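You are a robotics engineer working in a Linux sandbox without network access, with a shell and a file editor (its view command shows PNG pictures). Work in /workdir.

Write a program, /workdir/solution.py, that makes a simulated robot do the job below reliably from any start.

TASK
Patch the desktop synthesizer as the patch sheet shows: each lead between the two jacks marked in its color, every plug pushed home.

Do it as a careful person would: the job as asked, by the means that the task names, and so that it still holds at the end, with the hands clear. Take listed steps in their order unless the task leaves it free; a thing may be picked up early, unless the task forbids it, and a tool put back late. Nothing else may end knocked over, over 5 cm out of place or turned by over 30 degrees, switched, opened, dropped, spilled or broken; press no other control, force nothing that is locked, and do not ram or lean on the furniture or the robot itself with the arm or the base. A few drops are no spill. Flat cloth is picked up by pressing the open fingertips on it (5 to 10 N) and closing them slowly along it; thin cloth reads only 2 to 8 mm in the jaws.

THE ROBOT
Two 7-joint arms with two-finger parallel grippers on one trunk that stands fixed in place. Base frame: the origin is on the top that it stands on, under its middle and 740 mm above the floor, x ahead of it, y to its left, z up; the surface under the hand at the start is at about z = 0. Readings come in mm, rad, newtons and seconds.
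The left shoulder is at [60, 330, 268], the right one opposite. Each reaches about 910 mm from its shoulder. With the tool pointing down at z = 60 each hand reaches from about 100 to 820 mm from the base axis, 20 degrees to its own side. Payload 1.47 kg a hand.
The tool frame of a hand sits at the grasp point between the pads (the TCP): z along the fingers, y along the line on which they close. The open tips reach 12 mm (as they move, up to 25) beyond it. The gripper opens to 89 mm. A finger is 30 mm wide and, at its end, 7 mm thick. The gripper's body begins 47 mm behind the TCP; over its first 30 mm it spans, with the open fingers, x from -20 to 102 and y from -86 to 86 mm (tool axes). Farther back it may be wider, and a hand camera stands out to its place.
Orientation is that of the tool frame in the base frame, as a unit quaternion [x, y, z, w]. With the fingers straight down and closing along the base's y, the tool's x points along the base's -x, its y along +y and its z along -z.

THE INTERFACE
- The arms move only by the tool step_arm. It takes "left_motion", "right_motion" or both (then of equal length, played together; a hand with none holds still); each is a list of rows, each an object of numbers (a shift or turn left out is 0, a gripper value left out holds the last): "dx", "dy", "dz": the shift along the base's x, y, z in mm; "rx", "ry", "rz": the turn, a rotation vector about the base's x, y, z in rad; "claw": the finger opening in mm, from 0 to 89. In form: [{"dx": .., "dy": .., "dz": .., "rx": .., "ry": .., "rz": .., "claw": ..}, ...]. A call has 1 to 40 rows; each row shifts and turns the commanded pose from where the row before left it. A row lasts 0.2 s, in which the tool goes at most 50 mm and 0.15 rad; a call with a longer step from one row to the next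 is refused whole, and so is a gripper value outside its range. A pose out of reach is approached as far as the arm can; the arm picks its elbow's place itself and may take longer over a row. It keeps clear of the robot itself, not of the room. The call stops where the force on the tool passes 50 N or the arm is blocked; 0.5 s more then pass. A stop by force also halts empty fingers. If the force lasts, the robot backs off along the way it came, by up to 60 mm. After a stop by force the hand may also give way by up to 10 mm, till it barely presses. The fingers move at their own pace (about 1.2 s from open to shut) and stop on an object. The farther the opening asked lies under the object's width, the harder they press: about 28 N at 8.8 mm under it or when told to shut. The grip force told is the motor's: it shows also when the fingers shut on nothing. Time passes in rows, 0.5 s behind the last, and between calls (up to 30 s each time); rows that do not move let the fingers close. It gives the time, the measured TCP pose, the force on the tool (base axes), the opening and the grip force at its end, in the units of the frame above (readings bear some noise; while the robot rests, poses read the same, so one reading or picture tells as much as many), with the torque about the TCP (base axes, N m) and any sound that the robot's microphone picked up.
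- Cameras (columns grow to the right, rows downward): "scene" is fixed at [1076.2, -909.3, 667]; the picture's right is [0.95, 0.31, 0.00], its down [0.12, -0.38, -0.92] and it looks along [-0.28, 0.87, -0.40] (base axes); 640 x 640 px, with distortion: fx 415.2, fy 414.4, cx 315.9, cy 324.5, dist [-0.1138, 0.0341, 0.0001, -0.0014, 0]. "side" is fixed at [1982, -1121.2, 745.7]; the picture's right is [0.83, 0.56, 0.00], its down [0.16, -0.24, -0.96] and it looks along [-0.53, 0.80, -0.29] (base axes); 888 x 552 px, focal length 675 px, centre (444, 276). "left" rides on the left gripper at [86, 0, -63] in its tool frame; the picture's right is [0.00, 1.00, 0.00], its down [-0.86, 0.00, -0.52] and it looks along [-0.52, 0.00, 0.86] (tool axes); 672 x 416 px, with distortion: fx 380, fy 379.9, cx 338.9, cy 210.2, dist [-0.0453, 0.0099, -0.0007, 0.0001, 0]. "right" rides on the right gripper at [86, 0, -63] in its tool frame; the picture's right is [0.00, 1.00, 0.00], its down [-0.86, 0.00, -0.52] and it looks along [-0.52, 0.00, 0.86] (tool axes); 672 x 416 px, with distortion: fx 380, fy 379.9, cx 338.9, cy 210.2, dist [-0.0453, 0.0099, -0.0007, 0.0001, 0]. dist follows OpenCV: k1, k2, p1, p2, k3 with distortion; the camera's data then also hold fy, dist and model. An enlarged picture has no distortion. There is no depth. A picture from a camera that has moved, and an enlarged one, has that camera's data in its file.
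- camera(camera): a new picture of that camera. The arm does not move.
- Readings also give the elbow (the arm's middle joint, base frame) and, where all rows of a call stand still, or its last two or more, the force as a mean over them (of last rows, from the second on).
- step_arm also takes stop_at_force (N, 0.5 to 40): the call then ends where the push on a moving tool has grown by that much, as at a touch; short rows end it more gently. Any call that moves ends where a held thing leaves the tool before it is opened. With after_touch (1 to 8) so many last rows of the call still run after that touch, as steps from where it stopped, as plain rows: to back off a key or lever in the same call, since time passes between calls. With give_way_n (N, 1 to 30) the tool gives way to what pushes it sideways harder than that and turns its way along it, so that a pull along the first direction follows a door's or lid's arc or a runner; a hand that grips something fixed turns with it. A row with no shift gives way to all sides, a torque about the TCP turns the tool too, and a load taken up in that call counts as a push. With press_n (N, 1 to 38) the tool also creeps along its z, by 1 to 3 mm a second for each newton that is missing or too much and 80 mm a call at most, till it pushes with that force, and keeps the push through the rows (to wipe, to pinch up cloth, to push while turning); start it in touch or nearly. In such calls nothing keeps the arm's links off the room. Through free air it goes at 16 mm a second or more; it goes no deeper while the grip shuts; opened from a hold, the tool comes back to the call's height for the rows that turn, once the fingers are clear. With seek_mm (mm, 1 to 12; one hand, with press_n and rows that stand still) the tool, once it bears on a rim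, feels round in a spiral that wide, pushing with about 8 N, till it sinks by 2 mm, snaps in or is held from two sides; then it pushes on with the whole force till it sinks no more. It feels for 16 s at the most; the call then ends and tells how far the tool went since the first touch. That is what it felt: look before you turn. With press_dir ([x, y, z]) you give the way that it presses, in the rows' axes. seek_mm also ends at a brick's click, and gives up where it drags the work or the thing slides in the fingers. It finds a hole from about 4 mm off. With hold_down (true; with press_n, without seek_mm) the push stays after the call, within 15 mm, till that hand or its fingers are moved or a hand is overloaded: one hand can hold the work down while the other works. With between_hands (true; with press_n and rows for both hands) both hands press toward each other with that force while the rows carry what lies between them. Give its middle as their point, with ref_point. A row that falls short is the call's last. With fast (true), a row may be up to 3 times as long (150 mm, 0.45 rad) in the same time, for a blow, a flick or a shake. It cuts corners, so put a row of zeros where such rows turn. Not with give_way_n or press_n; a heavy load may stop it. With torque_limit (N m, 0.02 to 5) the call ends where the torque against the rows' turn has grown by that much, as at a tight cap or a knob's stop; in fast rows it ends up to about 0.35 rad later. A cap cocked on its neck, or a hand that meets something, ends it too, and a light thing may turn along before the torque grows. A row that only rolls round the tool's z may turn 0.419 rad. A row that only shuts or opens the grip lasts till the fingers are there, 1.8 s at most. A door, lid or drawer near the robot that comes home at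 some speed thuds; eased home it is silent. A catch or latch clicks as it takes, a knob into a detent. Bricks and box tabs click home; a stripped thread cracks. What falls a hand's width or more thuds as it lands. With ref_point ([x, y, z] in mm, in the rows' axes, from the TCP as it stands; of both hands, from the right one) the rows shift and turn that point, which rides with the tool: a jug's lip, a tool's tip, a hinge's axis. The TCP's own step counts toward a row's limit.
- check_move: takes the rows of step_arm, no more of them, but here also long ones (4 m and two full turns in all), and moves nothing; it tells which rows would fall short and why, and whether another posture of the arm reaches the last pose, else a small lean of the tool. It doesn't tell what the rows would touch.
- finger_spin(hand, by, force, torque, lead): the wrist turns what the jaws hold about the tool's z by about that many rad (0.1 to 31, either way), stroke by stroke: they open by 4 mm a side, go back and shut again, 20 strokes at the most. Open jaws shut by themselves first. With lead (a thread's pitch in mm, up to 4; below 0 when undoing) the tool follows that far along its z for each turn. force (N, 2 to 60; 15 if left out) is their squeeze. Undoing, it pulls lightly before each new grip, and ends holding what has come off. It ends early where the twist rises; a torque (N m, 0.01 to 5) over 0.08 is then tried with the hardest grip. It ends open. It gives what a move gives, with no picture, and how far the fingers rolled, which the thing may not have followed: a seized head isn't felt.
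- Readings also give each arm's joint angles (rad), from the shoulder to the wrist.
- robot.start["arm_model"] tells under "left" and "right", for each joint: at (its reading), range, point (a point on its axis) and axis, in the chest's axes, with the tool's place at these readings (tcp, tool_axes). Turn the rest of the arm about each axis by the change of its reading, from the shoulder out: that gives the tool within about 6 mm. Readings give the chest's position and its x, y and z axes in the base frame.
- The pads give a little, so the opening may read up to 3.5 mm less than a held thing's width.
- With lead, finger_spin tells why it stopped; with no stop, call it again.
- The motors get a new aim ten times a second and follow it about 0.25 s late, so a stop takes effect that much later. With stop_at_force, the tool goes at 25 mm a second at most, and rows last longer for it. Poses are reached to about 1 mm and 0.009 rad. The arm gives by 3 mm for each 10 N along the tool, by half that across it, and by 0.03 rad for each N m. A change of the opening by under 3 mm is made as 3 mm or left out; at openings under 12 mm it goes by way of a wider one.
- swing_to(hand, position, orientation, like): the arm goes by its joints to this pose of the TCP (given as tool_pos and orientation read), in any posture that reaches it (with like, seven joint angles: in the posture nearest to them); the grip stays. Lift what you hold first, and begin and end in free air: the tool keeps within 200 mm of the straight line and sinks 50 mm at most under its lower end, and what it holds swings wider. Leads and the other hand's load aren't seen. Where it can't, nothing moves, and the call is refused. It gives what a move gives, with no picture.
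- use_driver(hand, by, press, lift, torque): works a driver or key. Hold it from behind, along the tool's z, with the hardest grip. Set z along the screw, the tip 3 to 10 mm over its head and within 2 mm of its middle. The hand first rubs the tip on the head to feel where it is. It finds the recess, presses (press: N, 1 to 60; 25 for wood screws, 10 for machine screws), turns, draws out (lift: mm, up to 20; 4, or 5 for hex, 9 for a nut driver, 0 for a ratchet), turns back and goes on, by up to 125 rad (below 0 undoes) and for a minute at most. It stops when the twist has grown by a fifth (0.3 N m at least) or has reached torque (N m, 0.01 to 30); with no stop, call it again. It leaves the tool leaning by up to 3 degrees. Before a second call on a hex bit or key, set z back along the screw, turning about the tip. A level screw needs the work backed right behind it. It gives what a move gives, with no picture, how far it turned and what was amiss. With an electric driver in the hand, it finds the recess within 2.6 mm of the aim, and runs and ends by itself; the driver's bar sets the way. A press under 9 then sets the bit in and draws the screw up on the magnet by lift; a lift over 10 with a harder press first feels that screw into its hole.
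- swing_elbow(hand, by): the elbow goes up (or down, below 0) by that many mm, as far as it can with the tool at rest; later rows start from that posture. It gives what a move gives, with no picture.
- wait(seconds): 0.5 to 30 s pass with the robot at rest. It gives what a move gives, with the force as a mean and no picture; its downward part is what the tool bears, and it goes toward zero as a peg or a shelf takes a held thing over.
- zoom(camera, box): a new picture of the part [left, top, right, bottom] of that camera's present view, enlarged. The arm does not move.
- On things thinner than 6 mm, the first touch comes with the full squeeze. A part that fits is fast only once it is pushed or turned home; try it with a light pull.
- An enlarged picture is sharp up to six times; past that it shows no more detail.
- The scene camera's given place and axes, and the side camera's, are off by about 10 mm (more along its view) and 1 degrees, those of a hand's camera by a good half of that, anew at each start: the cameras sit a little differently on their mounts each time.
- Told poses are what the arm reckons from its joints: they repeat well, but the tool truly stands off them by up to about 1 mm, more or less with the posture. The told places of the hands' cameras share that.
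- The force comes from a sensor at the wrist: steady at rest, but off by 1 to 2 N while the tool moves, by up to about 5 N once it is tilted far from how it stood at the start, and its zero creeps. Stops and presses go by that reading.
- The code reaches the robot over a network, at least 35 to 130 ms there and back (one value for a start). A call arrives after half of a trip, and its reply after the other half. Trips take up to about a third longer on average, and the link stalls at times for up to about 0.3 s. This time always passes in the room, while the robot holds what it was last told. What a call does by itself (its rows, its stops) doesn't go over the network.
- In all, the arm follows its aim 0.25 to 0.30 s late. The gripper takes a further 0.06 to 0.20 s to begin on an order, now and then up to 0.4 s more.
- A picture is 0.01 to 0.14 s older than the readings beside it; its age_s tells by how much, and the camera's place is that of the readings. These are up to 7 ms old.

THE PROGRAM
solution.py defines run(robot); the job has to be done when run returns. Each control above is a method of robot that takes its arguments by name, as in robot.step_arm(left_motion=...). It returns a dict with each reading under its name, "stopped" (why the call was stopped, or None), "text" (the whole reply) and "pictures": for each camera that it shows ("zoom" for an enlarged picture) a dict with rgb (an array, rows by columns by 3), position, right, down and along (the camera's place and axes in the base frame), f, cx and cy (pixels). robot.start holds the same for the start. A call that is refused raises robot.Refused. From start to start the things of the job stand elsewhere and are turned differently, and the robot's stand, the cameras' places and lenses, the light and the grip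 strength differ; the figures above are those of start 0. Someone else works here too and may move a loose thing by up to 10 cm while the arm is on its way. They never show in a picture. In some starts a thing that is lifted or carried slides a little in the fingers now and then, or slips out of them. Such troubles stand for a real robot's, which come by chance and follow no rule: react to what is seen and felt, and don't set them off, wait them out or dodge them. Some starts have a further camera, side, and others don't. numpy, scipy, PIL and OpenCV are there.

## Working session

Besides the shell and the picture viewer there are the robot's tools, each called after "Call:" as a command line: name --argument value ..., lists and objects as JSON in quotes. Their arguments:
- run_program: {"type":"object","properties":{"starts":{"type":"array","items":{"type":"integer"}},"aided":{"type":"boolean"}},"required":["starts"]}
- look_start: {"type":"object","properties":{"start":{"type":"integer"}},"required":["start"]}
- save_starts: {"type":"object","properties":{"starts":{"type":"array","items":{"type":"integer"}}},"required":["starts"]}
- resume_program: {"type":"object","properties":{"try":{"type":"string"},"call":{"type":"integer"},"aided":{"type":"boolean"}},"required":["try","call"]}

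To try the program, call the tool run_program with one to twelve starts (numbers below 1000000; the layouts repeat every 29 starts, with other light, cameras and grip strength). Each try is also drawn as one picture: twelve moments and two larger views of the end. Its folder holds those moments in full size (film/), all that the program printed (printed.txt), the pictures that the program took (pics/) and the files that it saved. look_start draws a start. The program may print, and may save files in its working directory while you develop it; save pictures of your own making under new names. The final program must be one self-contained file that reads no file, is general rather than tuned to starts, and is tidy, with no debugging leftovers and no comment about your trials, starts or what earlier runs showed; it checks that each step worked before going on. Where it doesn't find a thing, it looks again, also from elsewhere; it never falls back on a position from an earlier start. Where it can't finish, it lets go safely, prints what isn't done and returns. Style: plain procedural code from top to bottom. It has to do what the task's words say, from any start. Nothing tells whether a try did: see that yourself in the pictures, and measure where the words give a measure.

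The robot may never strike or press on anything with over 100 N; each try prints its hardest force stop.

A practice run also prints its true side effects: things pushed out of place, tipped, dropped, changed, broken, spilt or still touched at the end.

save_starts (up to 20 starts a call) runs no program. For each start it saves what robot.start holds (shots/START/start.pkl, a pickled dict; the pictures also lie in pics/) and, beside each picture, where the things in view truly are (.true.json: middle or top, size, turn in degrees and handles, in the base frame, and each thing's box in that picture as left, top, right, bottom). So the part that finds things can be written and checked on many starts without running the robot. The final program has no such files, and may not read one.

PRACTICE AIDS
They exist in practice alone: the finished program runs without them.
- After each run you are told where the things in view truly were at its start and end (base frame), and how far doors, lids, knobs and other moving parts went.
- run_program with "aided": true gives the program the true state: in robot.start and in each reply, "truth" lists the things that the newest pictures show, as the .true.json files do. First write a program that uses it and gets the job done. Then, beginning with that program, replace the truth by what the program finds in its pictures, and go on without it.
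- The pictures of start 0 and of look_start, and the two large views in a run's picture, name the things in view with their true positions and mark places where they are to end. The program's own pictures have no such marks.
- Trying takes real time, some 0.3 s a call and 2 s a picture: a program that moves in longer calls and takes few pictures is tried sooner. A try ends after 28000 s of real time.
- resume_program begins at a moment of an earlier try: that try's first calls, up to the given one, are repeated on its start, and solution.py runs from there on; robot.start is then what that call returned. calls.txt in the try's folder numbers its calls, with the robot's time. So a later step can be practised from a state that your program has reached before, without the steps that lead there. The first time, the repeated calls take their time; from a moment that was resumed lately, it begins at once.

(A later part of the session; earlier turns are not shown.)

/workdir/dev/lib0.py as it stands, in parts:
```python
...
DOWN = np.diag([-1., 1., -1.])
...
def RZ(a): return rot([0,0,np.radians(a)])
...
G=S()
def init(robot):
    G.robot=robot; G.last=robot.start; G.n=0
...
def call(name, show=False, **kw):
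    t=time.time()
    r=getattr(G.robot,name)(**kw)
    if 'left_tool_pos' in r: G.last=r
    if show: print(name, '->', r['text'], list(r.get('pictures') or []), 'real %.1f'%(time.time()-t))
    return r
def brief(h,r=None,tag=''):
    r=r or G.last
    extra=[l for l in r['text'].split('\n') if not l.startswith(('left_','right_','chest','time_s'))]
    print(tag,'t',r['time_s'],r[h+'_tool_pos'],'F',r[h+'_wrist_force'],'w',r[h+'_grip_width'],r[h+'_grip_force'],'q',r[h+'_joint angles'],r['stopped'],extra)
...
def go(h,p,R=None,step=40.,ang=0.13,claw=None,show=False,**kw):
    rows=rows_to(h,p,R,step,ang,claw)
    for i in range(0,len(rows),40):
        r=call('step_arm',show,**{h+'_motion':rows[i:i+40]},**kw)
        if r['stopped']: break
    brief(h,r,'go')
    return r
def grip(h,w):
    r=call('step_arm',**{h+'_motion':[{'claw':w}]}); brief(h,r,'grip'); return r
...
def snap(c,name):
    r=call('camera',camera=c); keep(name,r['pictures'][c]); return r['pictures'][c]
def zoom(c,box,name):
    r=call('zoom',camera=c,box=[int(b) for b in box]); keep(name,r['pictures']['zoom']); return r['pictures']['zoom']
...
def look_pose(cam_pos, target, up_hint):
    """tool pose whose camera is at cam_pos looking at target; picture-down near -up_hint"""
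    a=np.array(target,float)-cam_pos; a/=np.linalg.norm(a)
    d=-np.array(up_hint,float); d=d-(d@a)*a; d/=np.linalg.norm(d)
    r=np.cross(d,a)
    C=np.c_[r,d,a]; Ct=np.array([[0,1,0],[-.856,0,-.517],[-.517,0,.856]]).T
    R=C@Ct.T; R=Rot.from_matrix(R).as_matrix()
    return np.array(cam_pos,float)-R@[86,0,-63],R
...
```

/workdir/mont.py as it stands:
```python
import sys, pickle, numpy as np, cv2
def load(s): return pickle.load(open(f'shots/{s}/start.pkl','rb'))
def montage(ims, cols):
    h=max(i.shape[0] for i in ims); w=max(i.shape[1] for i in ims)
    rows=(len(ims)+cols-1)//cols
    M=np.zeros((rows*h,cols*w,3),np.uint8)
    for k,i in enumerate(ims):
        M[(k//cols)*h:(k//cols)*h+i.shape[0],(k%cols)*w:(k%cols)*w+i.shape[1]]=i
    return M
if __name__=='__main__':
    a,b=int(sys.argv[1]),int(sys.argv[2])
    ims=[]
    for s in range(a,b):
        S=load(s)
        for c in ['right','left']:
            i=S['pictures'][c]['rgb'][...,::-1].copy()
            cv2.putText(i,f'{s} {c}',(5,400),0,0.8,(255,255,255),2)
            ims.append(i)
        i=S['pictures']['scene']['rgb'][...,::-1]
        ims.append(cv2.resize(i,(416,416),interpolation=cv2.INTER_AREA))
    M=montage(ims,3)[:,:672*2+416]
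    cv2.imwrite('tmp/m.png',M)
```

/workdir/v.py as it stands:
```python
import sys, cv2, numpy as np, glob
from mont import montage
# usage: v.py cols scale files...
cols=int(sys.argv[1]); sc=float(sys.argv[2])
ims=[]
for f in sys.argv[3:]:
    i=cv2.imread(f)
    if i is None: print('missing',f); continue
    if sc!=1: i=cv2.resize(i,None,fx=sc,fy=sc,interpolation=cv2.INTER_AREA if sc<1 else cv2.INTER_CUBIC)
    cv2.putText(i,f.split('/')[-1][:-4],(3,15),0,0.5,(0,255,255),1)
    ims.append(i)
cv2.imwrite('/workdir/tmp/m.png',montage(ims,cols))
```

View /workdir/tmp/m2.png

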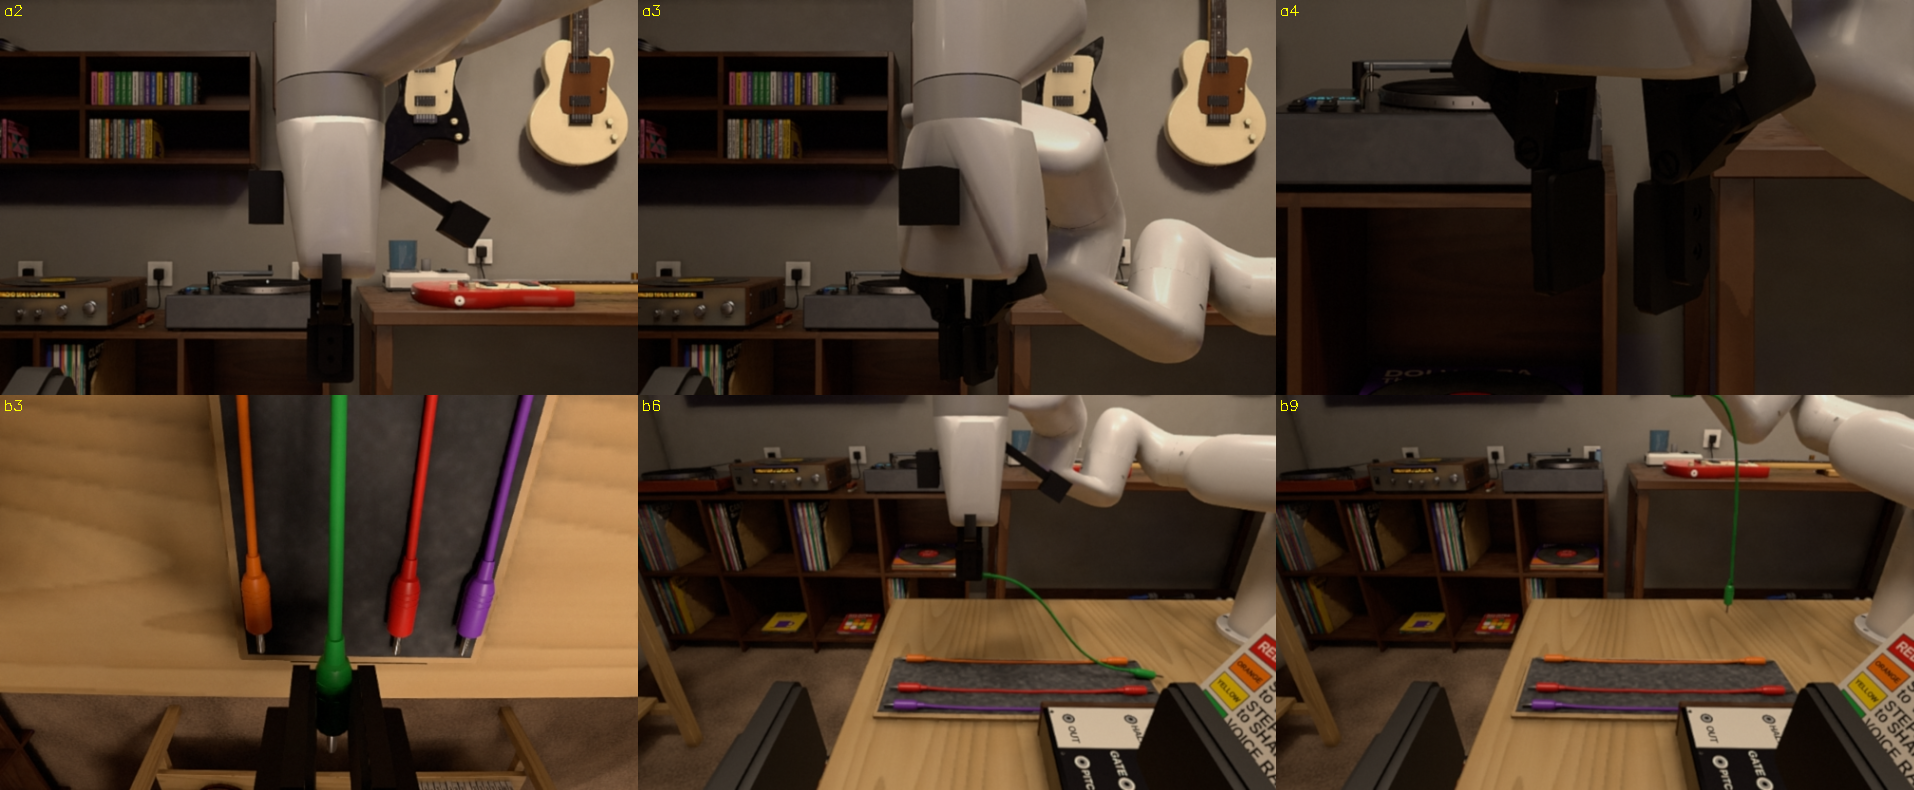

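View /workdir/tmp/m.png

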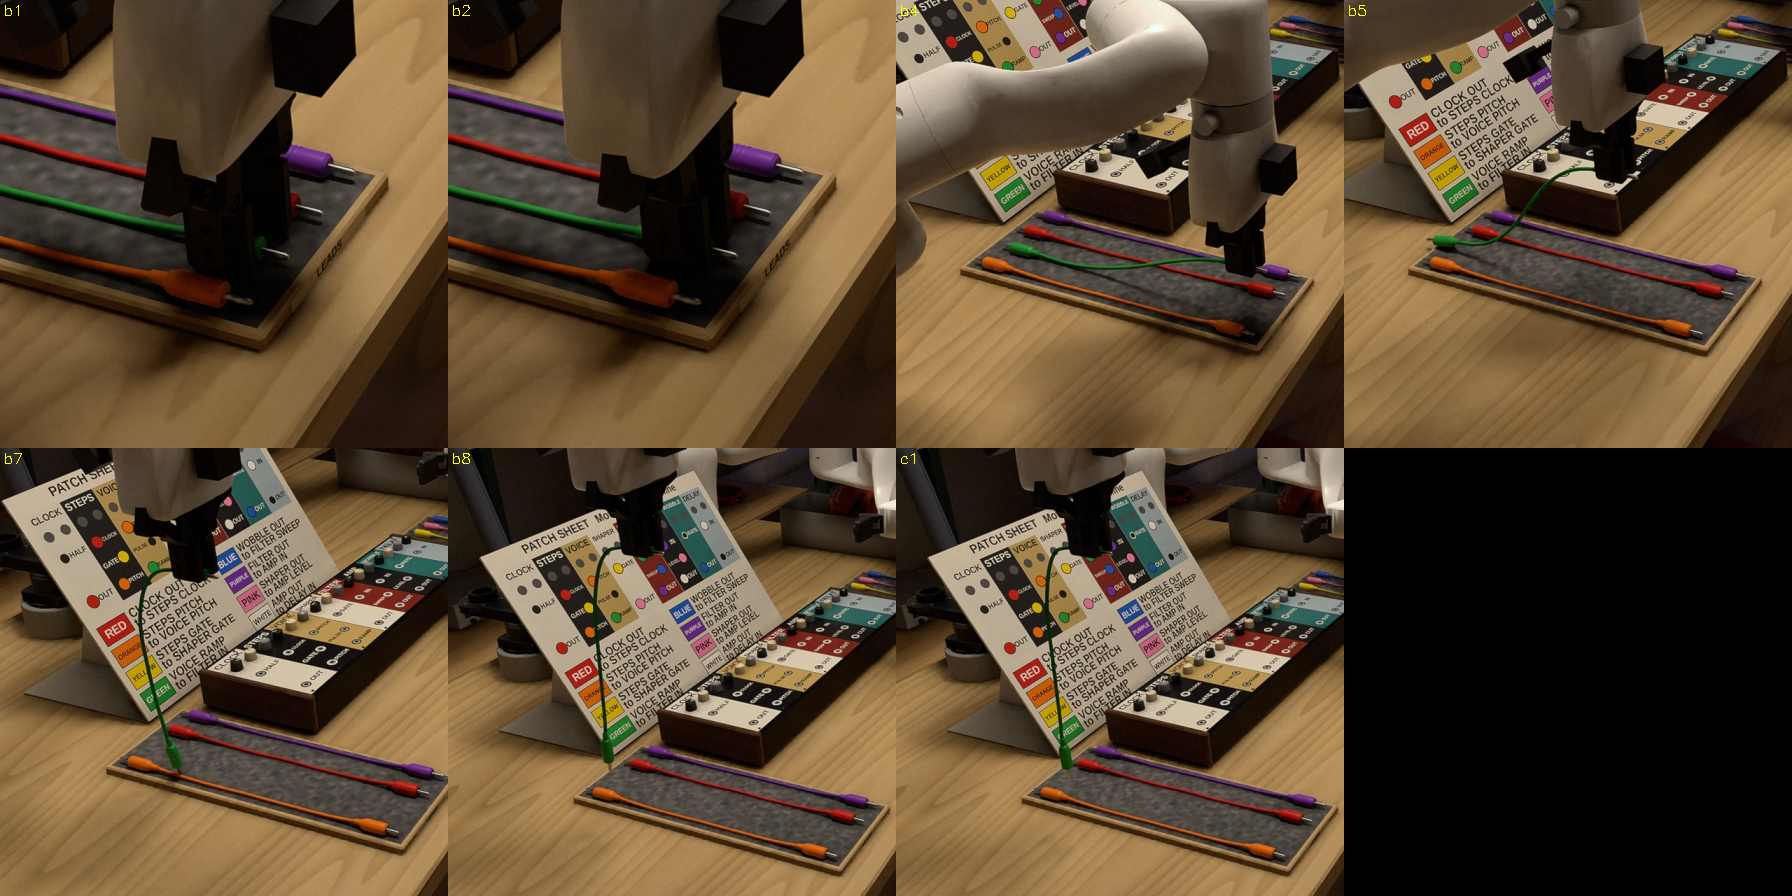

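```bash
cd /workdir && cat > dev/kin.py <<'EOF'
import numpy as np
from scipy.spatial.transform import Rotation as Rot
def skew(a): return np.array([[0,-a[2],a[1]],[a[2],0,-a[0]],[-a[1],a[0],0.]])
def make_arm(start,h):
    m=start['arm_model'][h]
    C=np.array(start['chest axes'],float).T; c=np.array(start['chest position'],float)
    ax=np.array(m['axis'])@C.T; ax/=np.linalg.norm(ax,axis=1)[:,None]
    K=np.array([skew(a) for a in ax])
    return dict(at=np.array(m['at']),lim=np.array(m['range']),pt=np.array(m['point'])@C.T+c,ax=ax,K=K,K2=K@K,
                tcp=C@m['tcp']+c,R=Rot.from_matrix(C@np.array(m['tool_axes']).T).as_matrix())
def fk(A,q):
    q=np.atleast_2d(q); n=len(q); d=q-A['at']
    R=np.tile(np.eye(3),(n,1,1)); t=np.zeros((n,3)); P=np.empty((n,7,3)); X=np.empty((n,7,3))
    for j in range(7):
        P[:,j]=R@A['pt'][j]+t; X[:,j]=R@A['ax'][j]
        R=R@(np.eye(3)+np.sin(d[:,j])[:,None,None]*A['K'][j]+(1-np.cos(d[:,j]))[:,None,None]*A['K2'][j])
        t=P[:,j]-R@A['pt'][j]
    return R@A['tcp']+t,R@A['R'],P,X
def ik(A,q,p,R,it=30,step=0.35):
    q=np.array(np.atleast_2d(q),float)
    for _ in range(it):
        p0,R0,P,X=fk(A,q)
        e=np.c_[(p-p0)/300,Rot.from_matrix(R@R0.transpose(0,2,1)).as_rotvec()]
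        J=np.concatenate([np.cross(X,p0[:,None]-P)/300,X],2).transpose(0,2,1)
        dq=(J.transpose(0,2,1)@np.linalg.solve(J@J.transpose(0,2,1)+1e-4*np.eye(6),e[...,None]))[...,0]
        dq*=np.minimum(1,step/(np.abs(dq).max(1)+1e-9))[:,None]
        q=np.clip(q+dq,A['lim'][:,0],A['lim'][:,1])
    return q,np.abs(e).max(1)
EOF
python3 - <<'EOF'
import sys; sys.path.insert(0,'dev')
from kin import *
import pickle,glob
np.set_printoptions(precision=3,suppress=True,linewidth=150)
S=pickle.load(open('shots/0/start.pkl','rb'))
for h in ['left','right']:
    A=make_arm(S,h)
    print(fk(A,np.zeros(7))[2][0], fk(A,np.zeros(7))[3][0], fk(A,np.zeros(7))[:2])
    for f in sorted(glob.glob('runs/00[34]_start0/*.pkl')):
        st=pickle.load(open(f,'rb'))['state']
        p,R,P,X=fk(A,st[h+'_joint angles'])
        e=p[0]-st[h+'_tool_pos']
        if f.endswith(('a1.pkl','a5.pkl','b6.pkl','b2.pkl')): print(h,f,e,np.degrees(Rot.from_matrix(R[0]@Rot.from_quat(st[h+'_orientation']).as_matrix().T).magnitude()),P[0,3]-st[h+'_elbow'])
A=make_arm(S,'right'); q=np.array(S['right_joint angles']); D=np.diag([-1.,1,-1])
p0=np.array(S['right_tool_pos'])
for tgt in [[400,-190,200],[380,-190,90]]:
    for s in np.linspace(0,1,11)[1:]: q,_=ik(A,q,p0+(tgt-p0)*s,D,3)
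    print(q); p0=np.array(tgt,float)
print([1.072,-0.382,-0.634,2.431,-0.26,1.044,-2.536],[1.091,-0.202,-0.702,2.655,-0.215,0.649,-2.569])
A=make_arm(S,'left'); q=np.array(S['left_joint angles']); p0=np.array(S['left_tool_pos']); a0=0
for tgt,a in [([440,130,330],0),([470,130,330],25)]:
    for s in np.linspace(0,1,11)[1:]: q,_=ik(A,q,p0+(tgt-p0)*s,Rot.from_rotvec([0,np.radians(a0+(a-a0)*s),0]).as_matrix()@D,3)
    print(q); p0=np.array(tgt,float)
print([0.815, -0.178, -0.297, 1.93, -0.052, 1.382, -2.608],[0.67, 0.309, -0.391, 1.36, 0.246, 1.913, -2.84])
EOF
```

```text
[[  60.     330.     268.1  ]
 [  60.     330.     268.1  ]
 [  60.019  329.967  561.102]
 [ 112.539  329.991  561.119]
 [  35.07   329.954  903.604]
 [  35.07   329.954  903.604]
 [ -40.906  330.005 1000.558]] [[ 0.  0. -1.]
 [-0.  1.  0.]
 [-0.  0. -1.]
 [-0.  1. -0.]
 [-0. -0. -1.]
 [ 0.  1. -0.]
 [-0. -0. -1.]] (array([[ -40.844,  329.995, 1150.358]]), array([[[-1.,  0.,  0.],
        [-0., -1.,  0.],
        [ 0.,  0.,  1.]]]))
left runs/003_start0/a1.pkl [-0.252  0.763 -0.055] 0.10680931690481704 [-0.614  0.027  0.059]
left runs/003_start0/a5.pkl [-0.045 -0.493  0.175] 0.101145744619264 [ 0.536 -0.381  0.171]
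left runs/004_start0/a1.pkl [-0.33  -0.457 -0.707] 0.1466116854158748 [-0.112 -0.987 -0.419]
left runs/004_start0/b2.pkl [ 0.11  -0.079 -0.189] 0.10858781432251137 [0.389 0.257 0.516]
left runs/004_start0/b6.pkl [ 0.098 -0.113 -0.143] 0.12183765501646815 [ 0.394  0.27  -0.07 ]
[[  60.    -330.     268.1  ]
 [  60.    -330.     268.1  ]
 [  60.039 -330.023  561.116]
 [ 112.513 -329.967  561.189]
 [  35.075 -329.992  903.757]
 [  35.075 -329.992  903.757]
 [ -40.891 -330.003 1000.786]] [[ 0.  0.  1.]
 [-0.  1.  0.]
 [ 0.  0.  1.]
 [ 0.  1.  0.]
 [ 0. -0.  1.]
 [-0.  1.  0.]
 [ 0. -0.  1.]] (array([[ -40.904, -329.972, 1150.586]]), array([[[-1.,  0.,  0.],
        [-0., -1., -0.],
        [ 0., -0.,  1.]]]))
right runs/003_start0/a1.pkl [ 0.069 -0.488 -0.315] 0.02404050911382574 [-0.085 -0.199 -0.348]
right runs/003_start0/a5.pkl [-0.299 -0.444 -0.04 ] 0.10299652310331828 [-0.047 -0.011  0.386]
right runs/004_start0/a1.pkl [0.223 0.388 0.248] 0.13028968136582159 [ 0.38   0.249 -0.007]
right runs/004_start0/b2.pkl [ 0.178 -0.527  0.15 ] 0.0583323800165271 [ 0.24  -0.047 -0.003]
right runs/004_start0/b6.pkl [ 0.451 -0.549 -0.184] 0.10892410911682308 [ 0.341 -0.497 -0.216]
[[ 1.085 -0.392 -0.646  2.434 -0.269  1.043 -2.526]]
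[[ 1.124 -0.203 -0.734  2.652 -0.224  0.653 -2.562]]
[1.072, -0.382, -0.634, 2.431, -0.26, 1.044, -2.536] [1.091, -0.202, -0.702, 2.655, -0.215, 0.649, -2.569]
[[ 0.82  -0.178 -0.304  1.931 -0.054  1.381 -2.61 ]]
[[ 0.686  0.312 -0.407  1.355  0.25   1.917 -2.837]]
[0.815, -0.178, -0.297, 1.93, -0.052, 1.382, -2.608] [0.67, 0.309, -0.391, 1.36, 0.246, 1.913, -2.84]
```

```bash
cd /workdir && cat > dev/e3.py <<'EOF'
def run(robot):
    init(robot); G.cams=dict(robot.start['pictures'])
    go('right',[400,-350,330],DOWN)
    k=0
    for cam,tg,yaw in [([430,130,400],[440,130,50],0),([400,20,250],[440,20,50],0),([400,130,250],[440,130,50],0),([400,240,250],[440,240,50],0),
                       ([440,100,330],[440,200,50],80),([560,130,330],[440,130,50],160),([600,20,250],[440,20,50],180),([600,240,250],[440,240,50],180),([440,200,330],[440,80,50],260)]:
        p,R=look_pose(np.array(cam,float),tg,RZ(yaw)@[-1,0,0.5])
        go('left',p,R)
        snap('left','v%d'%k)
        if k==0:
            zoom('left',[90,110,350,310],'z0'); zoom('left',[330,110,590,310],'z1')
        k+=1
    r=call('swing_to',True,hand='left',position=[450,400,300],orientation=list(Rot.from_matrix(RZ(180)@DOWN).as_quat()),like=[0,0,0,1.6,0,1.6,0])
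    go('right',[640,-210,100],DOWN,claw=24)
    go('right',[638,-210,36],DOWN,claw=24)
    for w in [11.5,11.0,10.8,10.6,10.4,10.2,10,9,6]:
        grip('right',w); r=call('wait',seconds=0.5); brief('right',r,'   %.1f'%w); grip('right',18)
    grip('right',0); grip('right',10.7); grip('right',0); grip('right',11.2); grip('right',20)
    call('step_arm',right_motion=[{'dz':-1.0}]*10,stop_at_force=4); brief('right')
    go('right',[638,-210,100],DOWN)
EOF
cat dev/lib0.py dev/e3.py > solution.py
```

```text
(no output)
```

Call:
run_program --starts '[0]'

```text
start 0: the program ran to its end; ended at 68 s after 58 calls; force stops 0; side effects: none; picture: runs/005_start0/film.png
truly, at the start (base frame, mm): red mini lead middle [489.0, -176.0, 11.0]; red mini plug middle [643.0, -178.0, 14.0], turned -93.0 degrees; red mini plug middle [336.0, -174.0, 14.0], turned 87.0 degrees; orange mini lead middle [488.0, -240.0, 11.0]; orange mini plug middle [642.0, -242.0, 14.0], turned -93.0 degrees; orange mini plug middle [335.0, -238.0, 14.0], turned 87.0 degrees; yellow mini lead middle [481.0, 430.0, 11.0]; yellow mini plug middle [635.0, 426.0, 14.0], turned -94.0 degrees; yellow mini plug middle [328.0, 434.0, 14.0], turned 86.0 degrees; green mini lead middle [489.0, -208.0, 11.0]; green mini plug middle [642.0, -210.0, 14.0], turned -93.0 degrees; green mini plug middle [335.0, -206.0, 14.0], turned 87.0 degrees; blue mini lead middle [483.0, 494.0, 11.0]; blue mini plug middle [636.0, 490.0, 14.0], turned -94.0 degrees; purple mini lead middle [490.0, -144.0, 11.0]; purple mini plug middle [643.0, -146.0, 14.0], turned -93.0 degrees
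truly, at the end (base frame, mm): red mini lead middle [489.0, -176.0, 11.0]; red mini plug middle [643.0, -178.0, 14.0], turned -92.0 degrees; red mini plug middle [336.0, -174.0, 14.0], turned 88.0 degrees; orange mini lead middle [488.0, -240.0, 11.0]; orange mini plug middle [642.0, -242.0, 14.0], turned -92.0 degrees; orange mini plug middle [335.0, -238.0, 14.0], turned 88.0 degrees; yellow mini lead middle [481.0, 430.0, 11.0]; yellow mini plug middle [635.0, 426.0, 14.0], turned -94.0 degrees; green mini lead middle [489.0, -208.0, 11.0]; green mini plug middle [642.0, -209.0, 14.0], turned -90.0 degrees; green mini plug middle [335.0, -206.0, 14.0], turned 89.0 degrees; blue mini lead middle [483.0, 494.0, 11.0]; blue mini plug middle [636.0, 490.0, 14.0], turned -94.0 degrees; purple mini lead middle [490.0, -144.0, 11.0]; purple mini plug middle [643.0, -146.0, 14.0], turned -92.0 degrees; purple mini plug middle [336.0, -142.0, 14.0], turned 88.0 degrees
t 54.7 [638.4, -210.1, 36.5] F [0.1, -0.2, -0.1] w 11.2 18.3 q [0.415, 0.661, -0.246, 1.707, 0.209, 0.801, -3.061] None []
grip t 55.9 [638.4, -210.1, 36.5] F [0.1, -0.3, -0.2] w 18.5 0.1 q [0.415, 0.661, -0.246, 1.707, 0.209, 0.801, -3.061] None ["right joints allow a turn about the tool's z of: [6.283, -0.698]"]
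grip t 57.1 [638.4, -210.1, 36.4] F [0.0, -0.2, -0.2] w 11.2 18.6 q [0.415, 0.661, -0.246, 1.707, 0.209, 0.801, -3.061] None ["right joints allow a turn about the tool's z of: [6.283, -0.698]"]
   6.0 t 58.1 [638.4, -210.1, 36.4] F [0.2, -0.3, -0.2] w 11.2 18.4 q [0.415, 0.661, -0.246, 1.707, 0.209, 0.799, -3.061] None []
grip t 59.4 [638.4, -210.1, 36.4] F [0.3, -0.3, -0.2] w 18.5 0.1 q [0.415, 0.661, -0.246, 1.707, 0.209, 0.799, -3.061] None ["right joints allow a turn about the tool's z of: [6.283, -0.698]"]
grip t 60.6 [638.4, -210.1, 36.3] F [0.3, -0.2, -0.3] w 11.2 27.7 q [0.415, 0.661, -0.246, 1.707, 0.209, 0.799, -3.061] None ["right joints allow a turn about the tool's z of: [6.283, -0.698]"]
grip t 61.9 [638.4, -210.1, 36.2] F [0.1, -0.4, -0.3] w 11.2 0.0 q [0.415, 0.663, -0.246, 1.707, 0.209, 0.799, -3.061] None ["right joints allow a turn about the tool's z of: [6.283, -0.698]"]
grip t 63.1 [638.4, -210.1, 36.2] F [0.2, -0.4, -0.2] w 11.2 27.7 q [0.415, 0.663, -0.246, 1.707, 0.209, 0.799, -3.061] None ["right joints allow a turn about the tool's z of: [6.283, -0.698]"]
grip t 64.6 [638.5, -210.1, 36.3] F [0.1, -0.3, -0.4] w 11.2 0.0 q [0.415, 0.663, -0.246, 1.707, 0.209, 0.799, -3.061] None ["right joints allow a turn about the tool's z of: [6.283, -0.698]"]
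grip t 65.6 [638.5, -210.1, 36.3] F [0.2, -0.4, -0.3] w 20.1 0.0 q [0.415, 0.663, -0.246, 1.707, 0.209, 0.799, -3.061] None ["right joints allow a turn about the tool's z of: [6.283, -0.698]"]
 t 67.3 [638.9, -211.0, 33.1] F [0.1, -0.5, 0.0] w 20.1 0.0 q [0.328, 0.658, -0.143, 1.709, 0.122, 0.785, -3.009] stopped in row 5 (right hand): the force on the tool changed by as much as was asked; the commanded pose now lies on the row's line, as far along as the tool got ["right joints allow a turn about the tool's z of: [6.283, -0.698]", "stopped in row 5 (right hand): the force on the tool changed by as much as was asked; the commanded pose now lies on the row's line, as far along as the tool got"]
go t 68.3 [637.3, -209.0, 99.4] F [0.0, -0.3, -0.6] w 20.1 0.0 q [0.274, 0.534, -0.08, 1.695, 0.052, 0.909, -2.972] None ["right joints allow a turn about the tool's z of: [6.283, -0.175]"]
```

```bash
cd /workdir; cut -c1-170 runs/005_start0/printed.txt | sed -n '1,36p'; grep -A1 '^grip' runs/005_start0/printed.txt | grep '^  ' | cut -c1-90; python3 v.py 3 0.95 runs/005_start0/{v?,z0,z1}.png
```

```text
go t 2.4 [399.8, -349.4, 330.7] F [0.0, -0.1, -0.1] w 88.8 0.0 q [0.949, -0.689, -0.709, 2.171, -0.428, 1.534, -2.761] None ["right joints allow a turn about the tool's z
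go t 3.8 [473.9, 129.7, 304.0] F [1.5, 0.7, 1.0] w 88.8 0.1 q [0.651, 0.391, -0.4, 1.33, 0.284, 1.944, -2.869] None ["left joints allow a turn about the tool's z of: [0.1
go t 5.7 [458.9, 20.0, 161.2] F [1.2, 0.5, 0.3] w 88.8 0.1 q [0.853, 0.431, -0.333, 1.665, 0.316, 1.388, -2.719] None ["left joints allow a turn about the tool's z of: [0
go t 7.1 [459.0, 131.1, 160.8] F [0.9, 0.8, 0.2] w 88.8 0.0 q [0.745, 0.26, -0.384, 1.904, 0.225, 1.332, -2.871] None ["left joints allow a turn about the tool's z of: [0
go t 8.4 [459.6, 240.2, 161.1] F [1.3, 0.7, 0.3] w 88.8 0.2 q [0.62, 0.157, -0.454, 2.035, 0.126, 1.306, -3.037] None ["left joints allow a turn about the tool's z of: [0
go t 11.3 [450.2, 170.3, 251.9] F [0.7, -0.2, -0.4] w 88.8 0.0 q [0.749, -0.147, -0.443, 2.119, 0.159, 1.215, -1.524] None ["left joints allow a turn about the tool's z o
go t 14.3 [487.8, 148.8, 253.7] F [0.1, -0.5, -0.5] w 88.8 0.1 q [0.63, -0.157, -0.298, 2.183, 0.187, 0.953, -0.187] None ["left joints allow a turn about the tool's z of
go t 16.2 [506.2, 19.4, 198.3] F [0.1, 0.4, 0.0] w 88.8 0.0 q [0.771, 0.365, -0.225, 1.644, 0.152, 1.258, 0.494] None ["left joints allow a turn about the tool's z of: [3
go t 18.1 [505.5, 240.8, 199.5] F [0.4, 0.4, 0.0] w 88.8 0.1 q [0.541, 0.08, -0.367, 2.014, 0.059, 1.18, 0.15] None ["left joints allow a turn about the tool's z of: [3.1
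go t 21.0 [430.5, 123.6, 255.1] F [-0.7, -0.1, -0.3] w 88.8 0.0 q [0.616, -0.197, -0.023, 2.189, -0.194, 1.122, 2.03] None ["left joints allow a turn about the tool's z o
swing_to -> time_s: 24.4
left_tool_pos: [449.8, 399.9, 299.7]
left_orientation: [1.0, -0.001, 0.0, -0.001]
left_wrist_force: [0.0, -0.1, -0.1]
left_ft_torque: [0.01, 0.01, -0.01]
left_grip_width: 88.8
left_grip_force: 0.1
left_joint angles: [-0.162, -0.279, -0.01, 2.124, -0.005, 1.299, -0.173]
left_elbow: [30.0, 326.1, 563.9]
right_tool_pos: [400.1, -349.1, 330.4]
right_orientation: [-0.001, 1.0, 0.0, 0.0]
right_wrist_force: [-0.1, -0.2, 0.0]
right_ft_torque: [0.03, -0.02, 0.01]
right_grip_width: 88.8
right_grip_force: 0.0
right_joint angles: [0.949, -0.688, -0.709, 2.171, -0.428, 1.532, -2.761]
right_elbow: [-1.8, -475.9, 520.1]
chest position: [-0.0, -0.0, 268.1]
chest axes: [[1.0, 0.0001, 0.0], [-0.0001, 1.0, 0.0], [0.0, 0.0, 1.0]] [] real 3.2
go t 28.2 [640.2, -211.0, 100.5] F [0.0, -0.2, -0.1] w 24.4 0.1 q [0.442, 0.56, -0.288, 1.674, 0.187, 0.934, -3.06] None ["right joints allow a turn about the tool's z of
go t 30.0 [638.7, -210.2, 35.8] F [0.0, -0.1, -0.1] w 24.4 0.1 q [0.415, 0.663, -0.248, 1.707, 0.209, 0.799, -3.061] None ["right joints allow a turn about the tool's z o
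grip t 31.0 [638.7, -210.2, 35.7] F [0.1, -0.1, -0.1] w 11.2 0.1 q [0.417, 0.663, -0.248, 1.707, 0.209, 0.799, -3.061] None ["right joints allow a turn about the tool's z
   11.5 t 32.1 [638.7, -210.2, 35.7] F [0.1, 0.0, -0.1] w 11.2 0.1 q [0.417, 0.663, -0.248, 1.707, 0.209, 0.799, -3.061] None []
grip t 33.1 [638.7, -210.2, 35.7] F [-0.1, 0.0, -0.2] w 18.5 0.1 q [0.417, 0.663, -0.248, 1.707, 0.209, 0.799, -3.061] None ["right joints allow a turn about the tool's z
grip t 34.1 [638.7, -210.2, 35.6] F [-0.1, -0.1, -0.1] w 11.2 0.1 q [0.415, 0.663, -0.248, 1.707, 0.209, 0.799, -3.061] None ["right joints allow a turn about the tool's 
   11.0 t 35.2 [638.7, -210.2, 35.6] F [-0.2, 0.0, -0.2] w 11.2 0.1 q [0.415, 0.663, -0.248, 1.707, 0.209, 0.799, -3.061] None []
   11.5 t 32.1 [638.7, -210.2, 35.7] F [0.1, 0.0, -0.1] w 11.2 0.1 q [0.417, 0.663, -0.248
   11.0 t 35.2 [638.7, -210.2, 35.6] F [-0.2, 0.0, -0.2] w 11.2 0.1 q [0.415, 0.663, -0.24
   10.8 t 38.5 [638.7, -210.2, 35.5] F [-0.1, 0.0, 0.2] w 11.2 1.8 q [0.415, 0.663, -0.246
   10.6 t 41.8 [638.7, -210.2, 35.5] F [-0.1, -0.1, 0.0] w 11.2 0.1 q [0.415, 0.663, -0.24
   10.4 t 44.9 [638.6, -210.2, 35.4] F [0.1, -0.1, -0.1] w 11.2 1.9 q [0.415, 0.663, -0.24
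   10.2 t 48.2 [638.6, -210.2, 35.4] F [0.1, -0.2, -0.1] w 11.2 2.4 q [0.415, 0.663, -0.24
   10.0 t 51.4 [638.4, -210.1, 36.6] F [0.0, -0.4, 0.0] w 11.2 18.1 q [0.415, 0.661, -0.24
   9.0 t 54.7 [638.4, -210.1, 36.5] F [0.1, -0.2, -0.1] w 11.2 18.3 q [0.415, 0.661, -0.24
   6.0 t 58.1 [638.4, -210.1, 36.4] F [0.2, -0.3, -0.2] w 11.2 18.4 q [0.415, 0.661, -0.24
```

View /workdir/tmp/m.png

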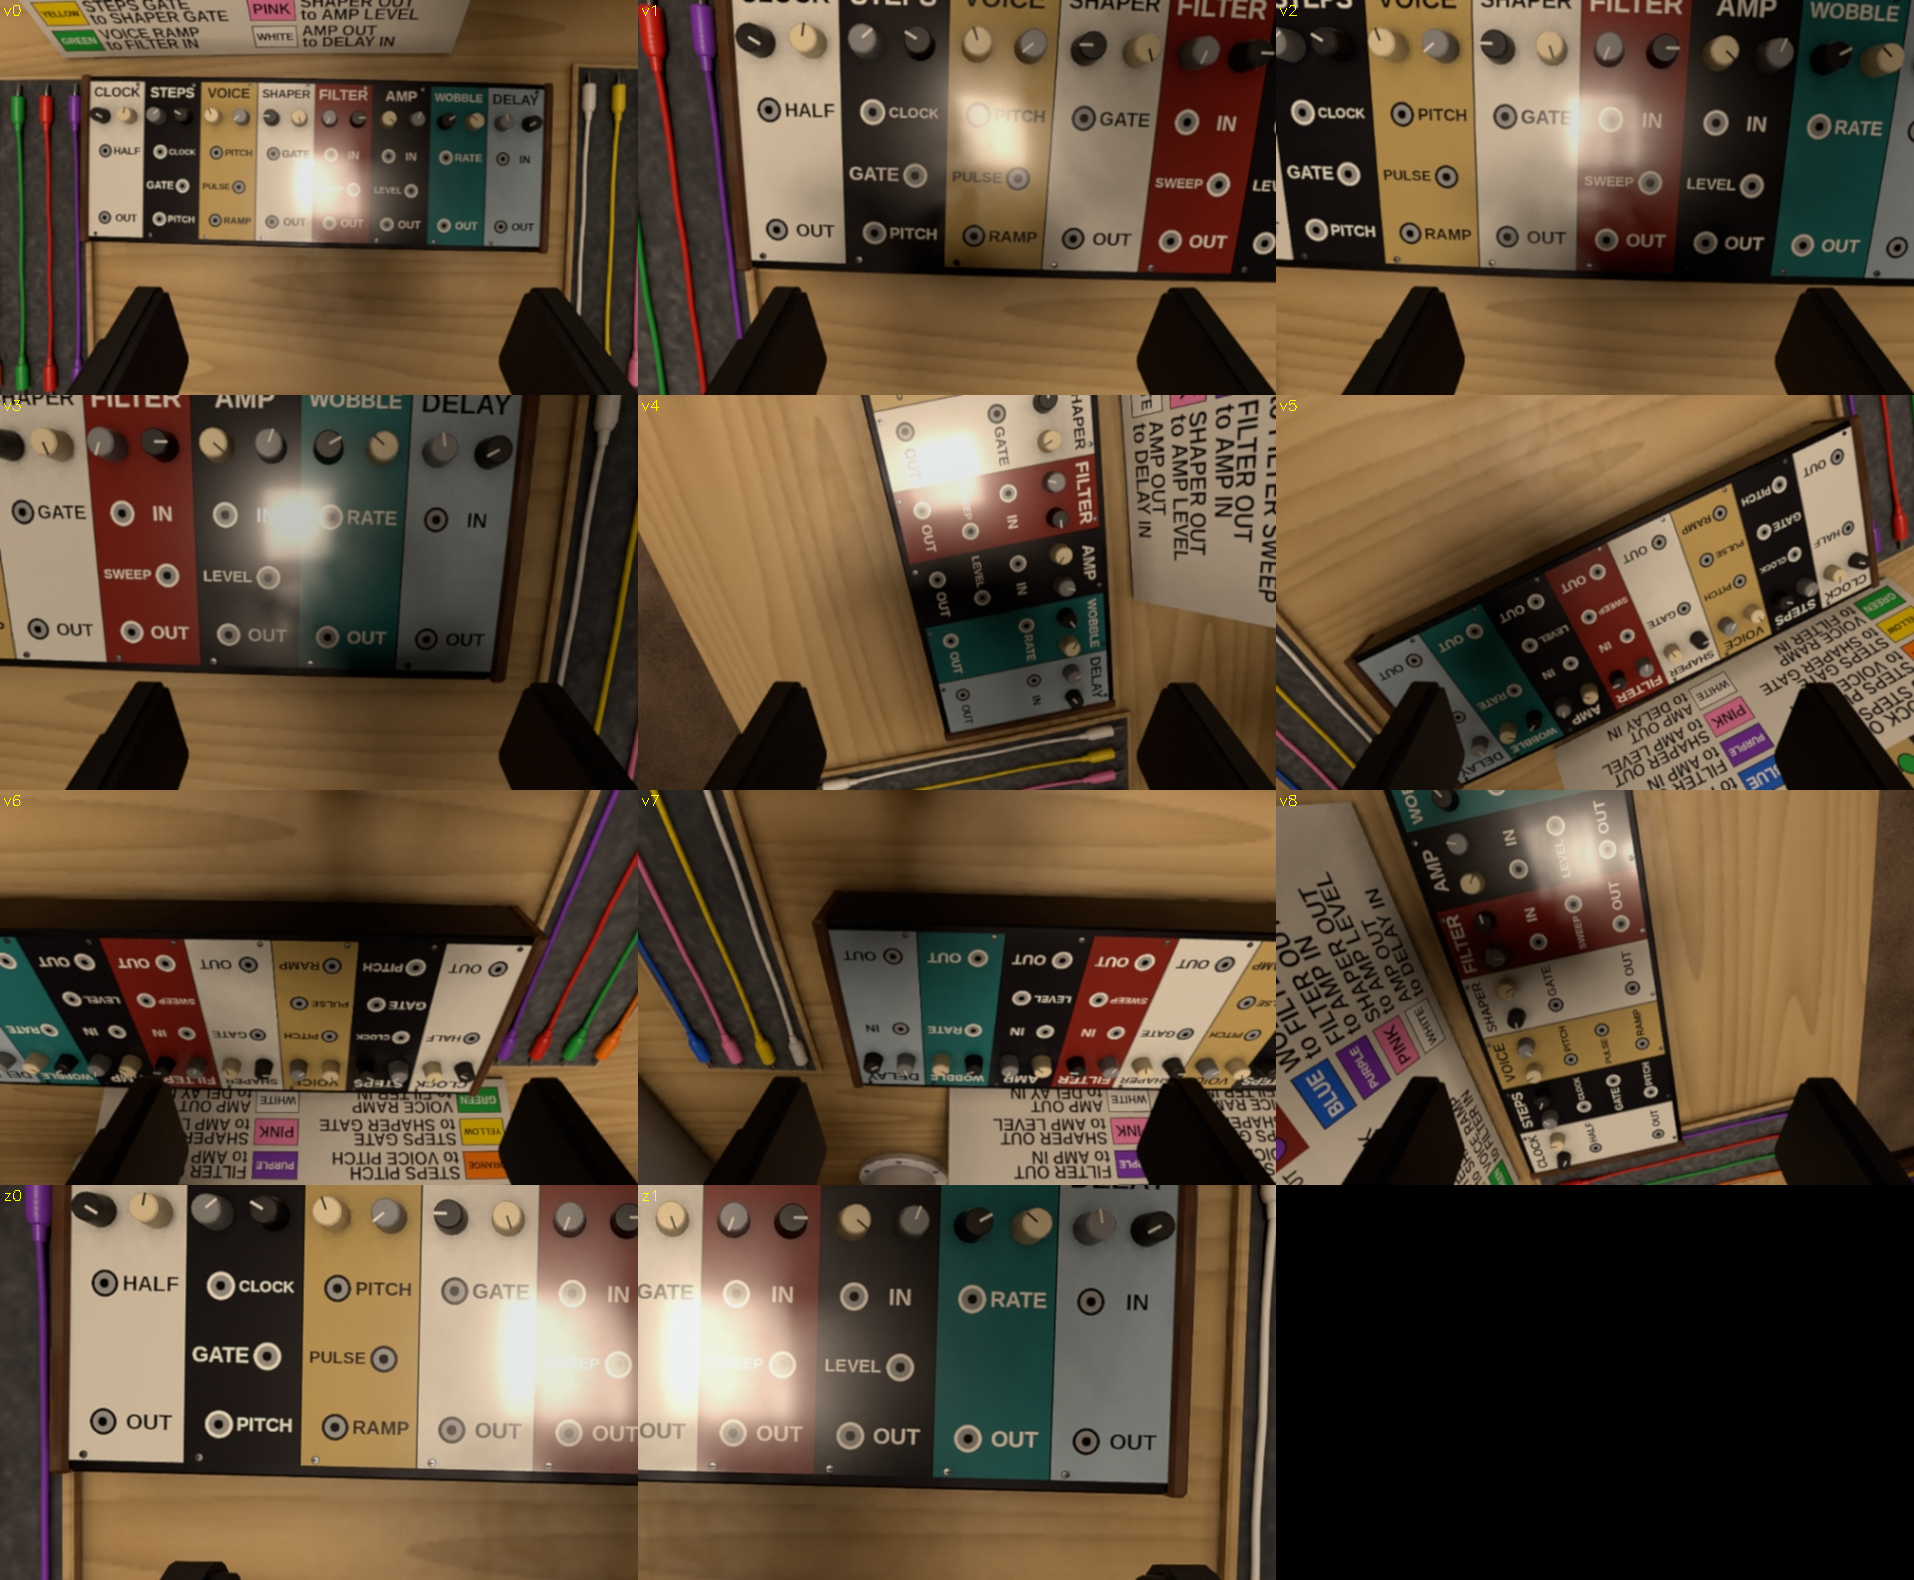

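```bash
cd /workdir && cat > tmp/ba.py <<'EOF'
import sys; sys.path.insert(0,'.')
import pickle,glob,numpy as np,cv2
from scipy.spatial.transform import Rotation as Rot
from scipy.optimize import least_squares
np.set_printoptions(precision=2,suppress=True,linewidth=150)
pics=[pickle.load(open(f,'rb')) for f in sorted(glob.glob('runs/005_start0/[vz]?.pkl'))]
def cam(p,m):
    C=Rot.from_matrix(np.c_[p['right'],p['down'],p['along']]).as_matrix()
    return p['position']+C@m[:3], C@Rot.from_rotvec(m[3:6]).as_matrix()
def proj(p,m,P):
    o,C=cam(p,m); d=(P-o)@C; x=d[...,0]/d[...,2]; y=d[...,1]/d[...,2]
    if 'dist' in p:
        k1,k2,p1,p2,k3=p['dist']; r=x*x+y*y; s=1+k1*r+k2*r*r
        x,y=x*s+2*p1*x*y+p2*(r+2*x*x),y*s+p1*(r+2*y*y)+2*p2*x*y
    return np.stack([p['cx']+m[6]+p['f']*x,p['cy']+m[6]+p.get('fy',p['f'])*y],-1)
def back(p,m,u,z):
    r=least_squares(lambda xy:proj(p,m,np.r_[xy,z])-u,[440,100]); return np.r_[r.x,z]
print({k:v for k,v in pics[-1].items() if k not in('rgb','state')})
v0=np.array([(105,151),(104,217),(160,152),(182,186),(160,219),(216,152),(239,187),(216,220),(273,154),(272,221),(331,155),(353,190),(329,223),(388,156),(411,190),(386,225),(446,158),(444,226),(503,159),(500,227)])/0.95
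m=np.zeros(7); J=np.array([back(pics[0],m,u,48) for u in v0])
res=0.25
def patch(p,m,c,half):
    g=np.arange(-half,half+res/2,res); P=np.stack(np.meshgrid(g+c[0],g+c[1],[c[2]],indexing='ij'),-1)[:,:,0]
    u=proj(p,m,P).astype(np.float32); H,W=p['rgb'].shape[:2]
    if u.min()<0 or u[...,0].max()>W or u[...,1].max()>H: return None
    return cv2.remap(cv2.cvtColor(p['rgb'],cv2.COLOR_RGB2GRAY),u[...,0],u[...,1],cv2.INTER_CUBIC).astype(np.float32)
g=np.arange(-7,7.01,res); rr=np.hypot(*np.meshgrid(g,g))
light=[0,1,5,6,7,8,9,18,19]
def tmpl(j):
    t=np.where(rr<2,0,np.where(rr<4.3,.5,np.where(rr<6.2,0 if j in light else 1,.8 if j in light else .1))).astype(np.float32)
    return cv2.GaussianBlur(t,(0,0),2)
for half in [20,14,10,10]:
    obs=[]; tiles=[]
    for i,p in enumerate(pics):
        for j,c in enumerate(J):
            im=patch(p,m,c,half)
            if im is None: continue
            s=cv2.matchTemplate(im,tmpl(j),cv2.TM_CCOEFF_NORMED); a,b=np.unravel_index(s.argmax(),s.shape)
            if s[a,b]<0.6 or min(a,b)==0 or max(a,b)==len(s)-1: continue
            da=.5*(s[a-1,b]-s[a+1,b])/(s[a-1,b]-2*s[a,b]+s[a+1,b]); db=.5*(s[a,b-1]-s[a,b+1])/(s[a,b-1]-2*s[a,b]+s[a,b+1])
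            P=c+np.r_[(a+da)*res-half+7,(b+db)*res-half+7,0]
            obs.append((i,j,proj(p,m,P),s[a,b])); tiles.append(im)
    I=np.array([o[0] for o in obs]); Jj=np.array([o[1] for o in obs]); U=np.array([o[2] for o in obs])
    def f(x):
        JJ=np.c_[x[8:].reshape(-1,2),np.full(20,x[7])]; r=np.zeros_like(U)
        for i,p in enumerate(pics): r[I==i]=(proj(p,x[:7],JJ[Jj[I==i]])-U[I==i])*380/p['f']
        return r.ravel()
    r=least_squares(f,np.r_[m,J[0,2],J[:,:2].ravel()],loss='soft_l1',f_scale=0.3,x_scale=np.r_[1,1,1,.003,.003,.003,np.ones(42)])
    m=r.x[:7]; J=np.c_[r.x[8:].reshape(-1,2),np.full(20,r.x[7])]
    e=r.fun.reshape(-1,2)
    print(len(obs),np.median(np.abs(r.fun)),m[:3],np.degrees(m[3:6]),m[6],J[0,2], np.mean([o[3] for o in obs]))
for i in range(len(pics)): print(i,(I==i).sum(),e[I==i].mean(0),e[I==i].std(0))
ax=J[19]+J[18]-J[0]-J[1]; ax/=np.linalg.norm(ax); ay=np.cross([0,0,1],ax)
print(np.degrees(np.arctan2(ax[1],ax[0]))); print(np.c_[(J-J[0])@ax,(J-J[0])@ay].T); print(J)
gu,gv=np.meshgrid(np.arange(-45,425,.25),np.arange(90,-110,-.25))
P=J[0]+gu[...,None]*ax+gv[...,None]*ay
u=proj(pics[0],m,P).astype(np.float32); im=cv2.remap(pics[0]['rgb'],u[...,0],u[...,1],cv2.INTER_CUBIC)
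for k in range(-40,425,10): cv2.line(im,((k+45)*4,0),((k+45)*4,12 if k%50 else 30),(0,255,0),1)
for k in range(-100,90,10): cv2.line(im,(0,(90-k)*4),(12 if k%50 else 30,(90-k)*4),(0,255,0),1)
cv2.imwrite('tmp/m.png',im[...,::-1])
t=np.mean([tiles[k] for k in range(len(obs)) if Jj[k] not in light and I[k] in(1,2,3)],0); g=np.arange(-10,10.01,res); r2=np.hypot(*np.meshgrid(g,g))
print([int(t[abs(r2-k)<.15].mean()) for k in np.arange(0,9,.5)])
t=np.mean([tiles[k] for k in range(len(obs)) if Jj[k] in light and I[k] in(1,2,3)],0)
print([int(t[abs(r2-k)<.15].mean()) for k in np.arange(0,9,.5)])
EOF
python3 tmp/ba.py
```

```text
{'position': array([429.8, 130.6, 400.8]), 'right': array([ 0.,  1., -0.]), 'down': array([ 1.  , -0.  ,  0.03]), 'along': array([ 0.03, -0.  , -1.  ]), 'f': 773.7, 'cx': 83.8, 'cy': 207.9, 'age_s': 0.026}
99 0.2093928567680905 [-5.31  2.36 11.7 ] [ 0.39 -0.45 -0.15] 0.0734494265305079 50.88209215090886 0.7752631
152 0.15397456923864894 [-5.47  2.43 11.23] [ 0.42 -0.4  -0.21] -0.020395081387629594 51.17779147191567 0.8973795
156 0.1519888018609521 [-5.48  2.38 11.26] [ 0.41 -0.4  -0.21] -0.03851882246193636 51.15209199928482 0.8971673
156 0.15201321864449824 [-5.49  2.38 11.26] [ 0.41 -0.4  -0.21] -0.039335236820125456 51.153714984227435 0.89719087
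0 18 [-0.69  0.32] [0.25 0.22]
1 11 [0.06 0.5 ] [0.08 0.07]
2 16 [-0.1  -0.45] [0.18 0.1 ]
3 11 [-0.02  0.08] [0.08 0.1 ]
4 12 [0.01 0.64] [0.09 0.07]
5 19 [ 0.34 -0.01] [0.11 0.11]
6 17 [0.02 0.09] [0.1  0.07]
7 14 [ 0.  -0.1] [0.09 0.09]
8 16 [-0.1  -0.45] [0.1  0.12]
9 12 [ 0.2  -0.17] [0.04 0.05]
10 10 [ 0.07 -0.02] [0.07 0.05]
88.61788049423303
[[  0.    -0.03  53.89  75.93  53.89 107.89 129.91 107.85 161.9  161.89 215.94 237.89 215.94 269.95 291.96 269.93 323.95 323.96 378.   377.98]
 [  0.   -63.99  -0.08 -32.1  -64.05  -0.15 -32.18 -64.07  -0.05 -64.05  -0.08 -32.11 -64.06  -0.09 -32.14 -64.05  -0.11 -64.06   0.02 -64.02]]
[[393.05 -85.78  51.15]
 [457.03 -87.35  51.15]
 [394.43 -31.91  51.15]
 [426.98 -10.65  51.15]
 [458.38 -33.45  51.15]
 [395.8   22.07  51.15]
 [428.36  43.32  51.15]
 [459.71  20.5   51.15]
 [397.01  76.07  51.15]
 [460.99  74.52  51.15]
 [398.34 130.1   51.15]
 [430.89 151.26  51.15]
 [462.3  128.55  51.15]
 [399.65 184.08  51.15]
 [432.23 205.32  51.15]
 [463.6  182.52  51.15]
 [400.98 238.08  51.15]
 [464.9  236.54  51.15]
 [402.15 292.11  51.15]
 [466.17 290.54  51.15]]
[24, 24, 24, 33, 59, 86, 99, 102, 104, 117, 140, 151, 135, 92, 54, 43, 44, 45]
[12, 12, 11, 22, 54, 86, 102, 106, 106, 91, 53, 30, 59, 106, 130, 133, 132, 130]
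```

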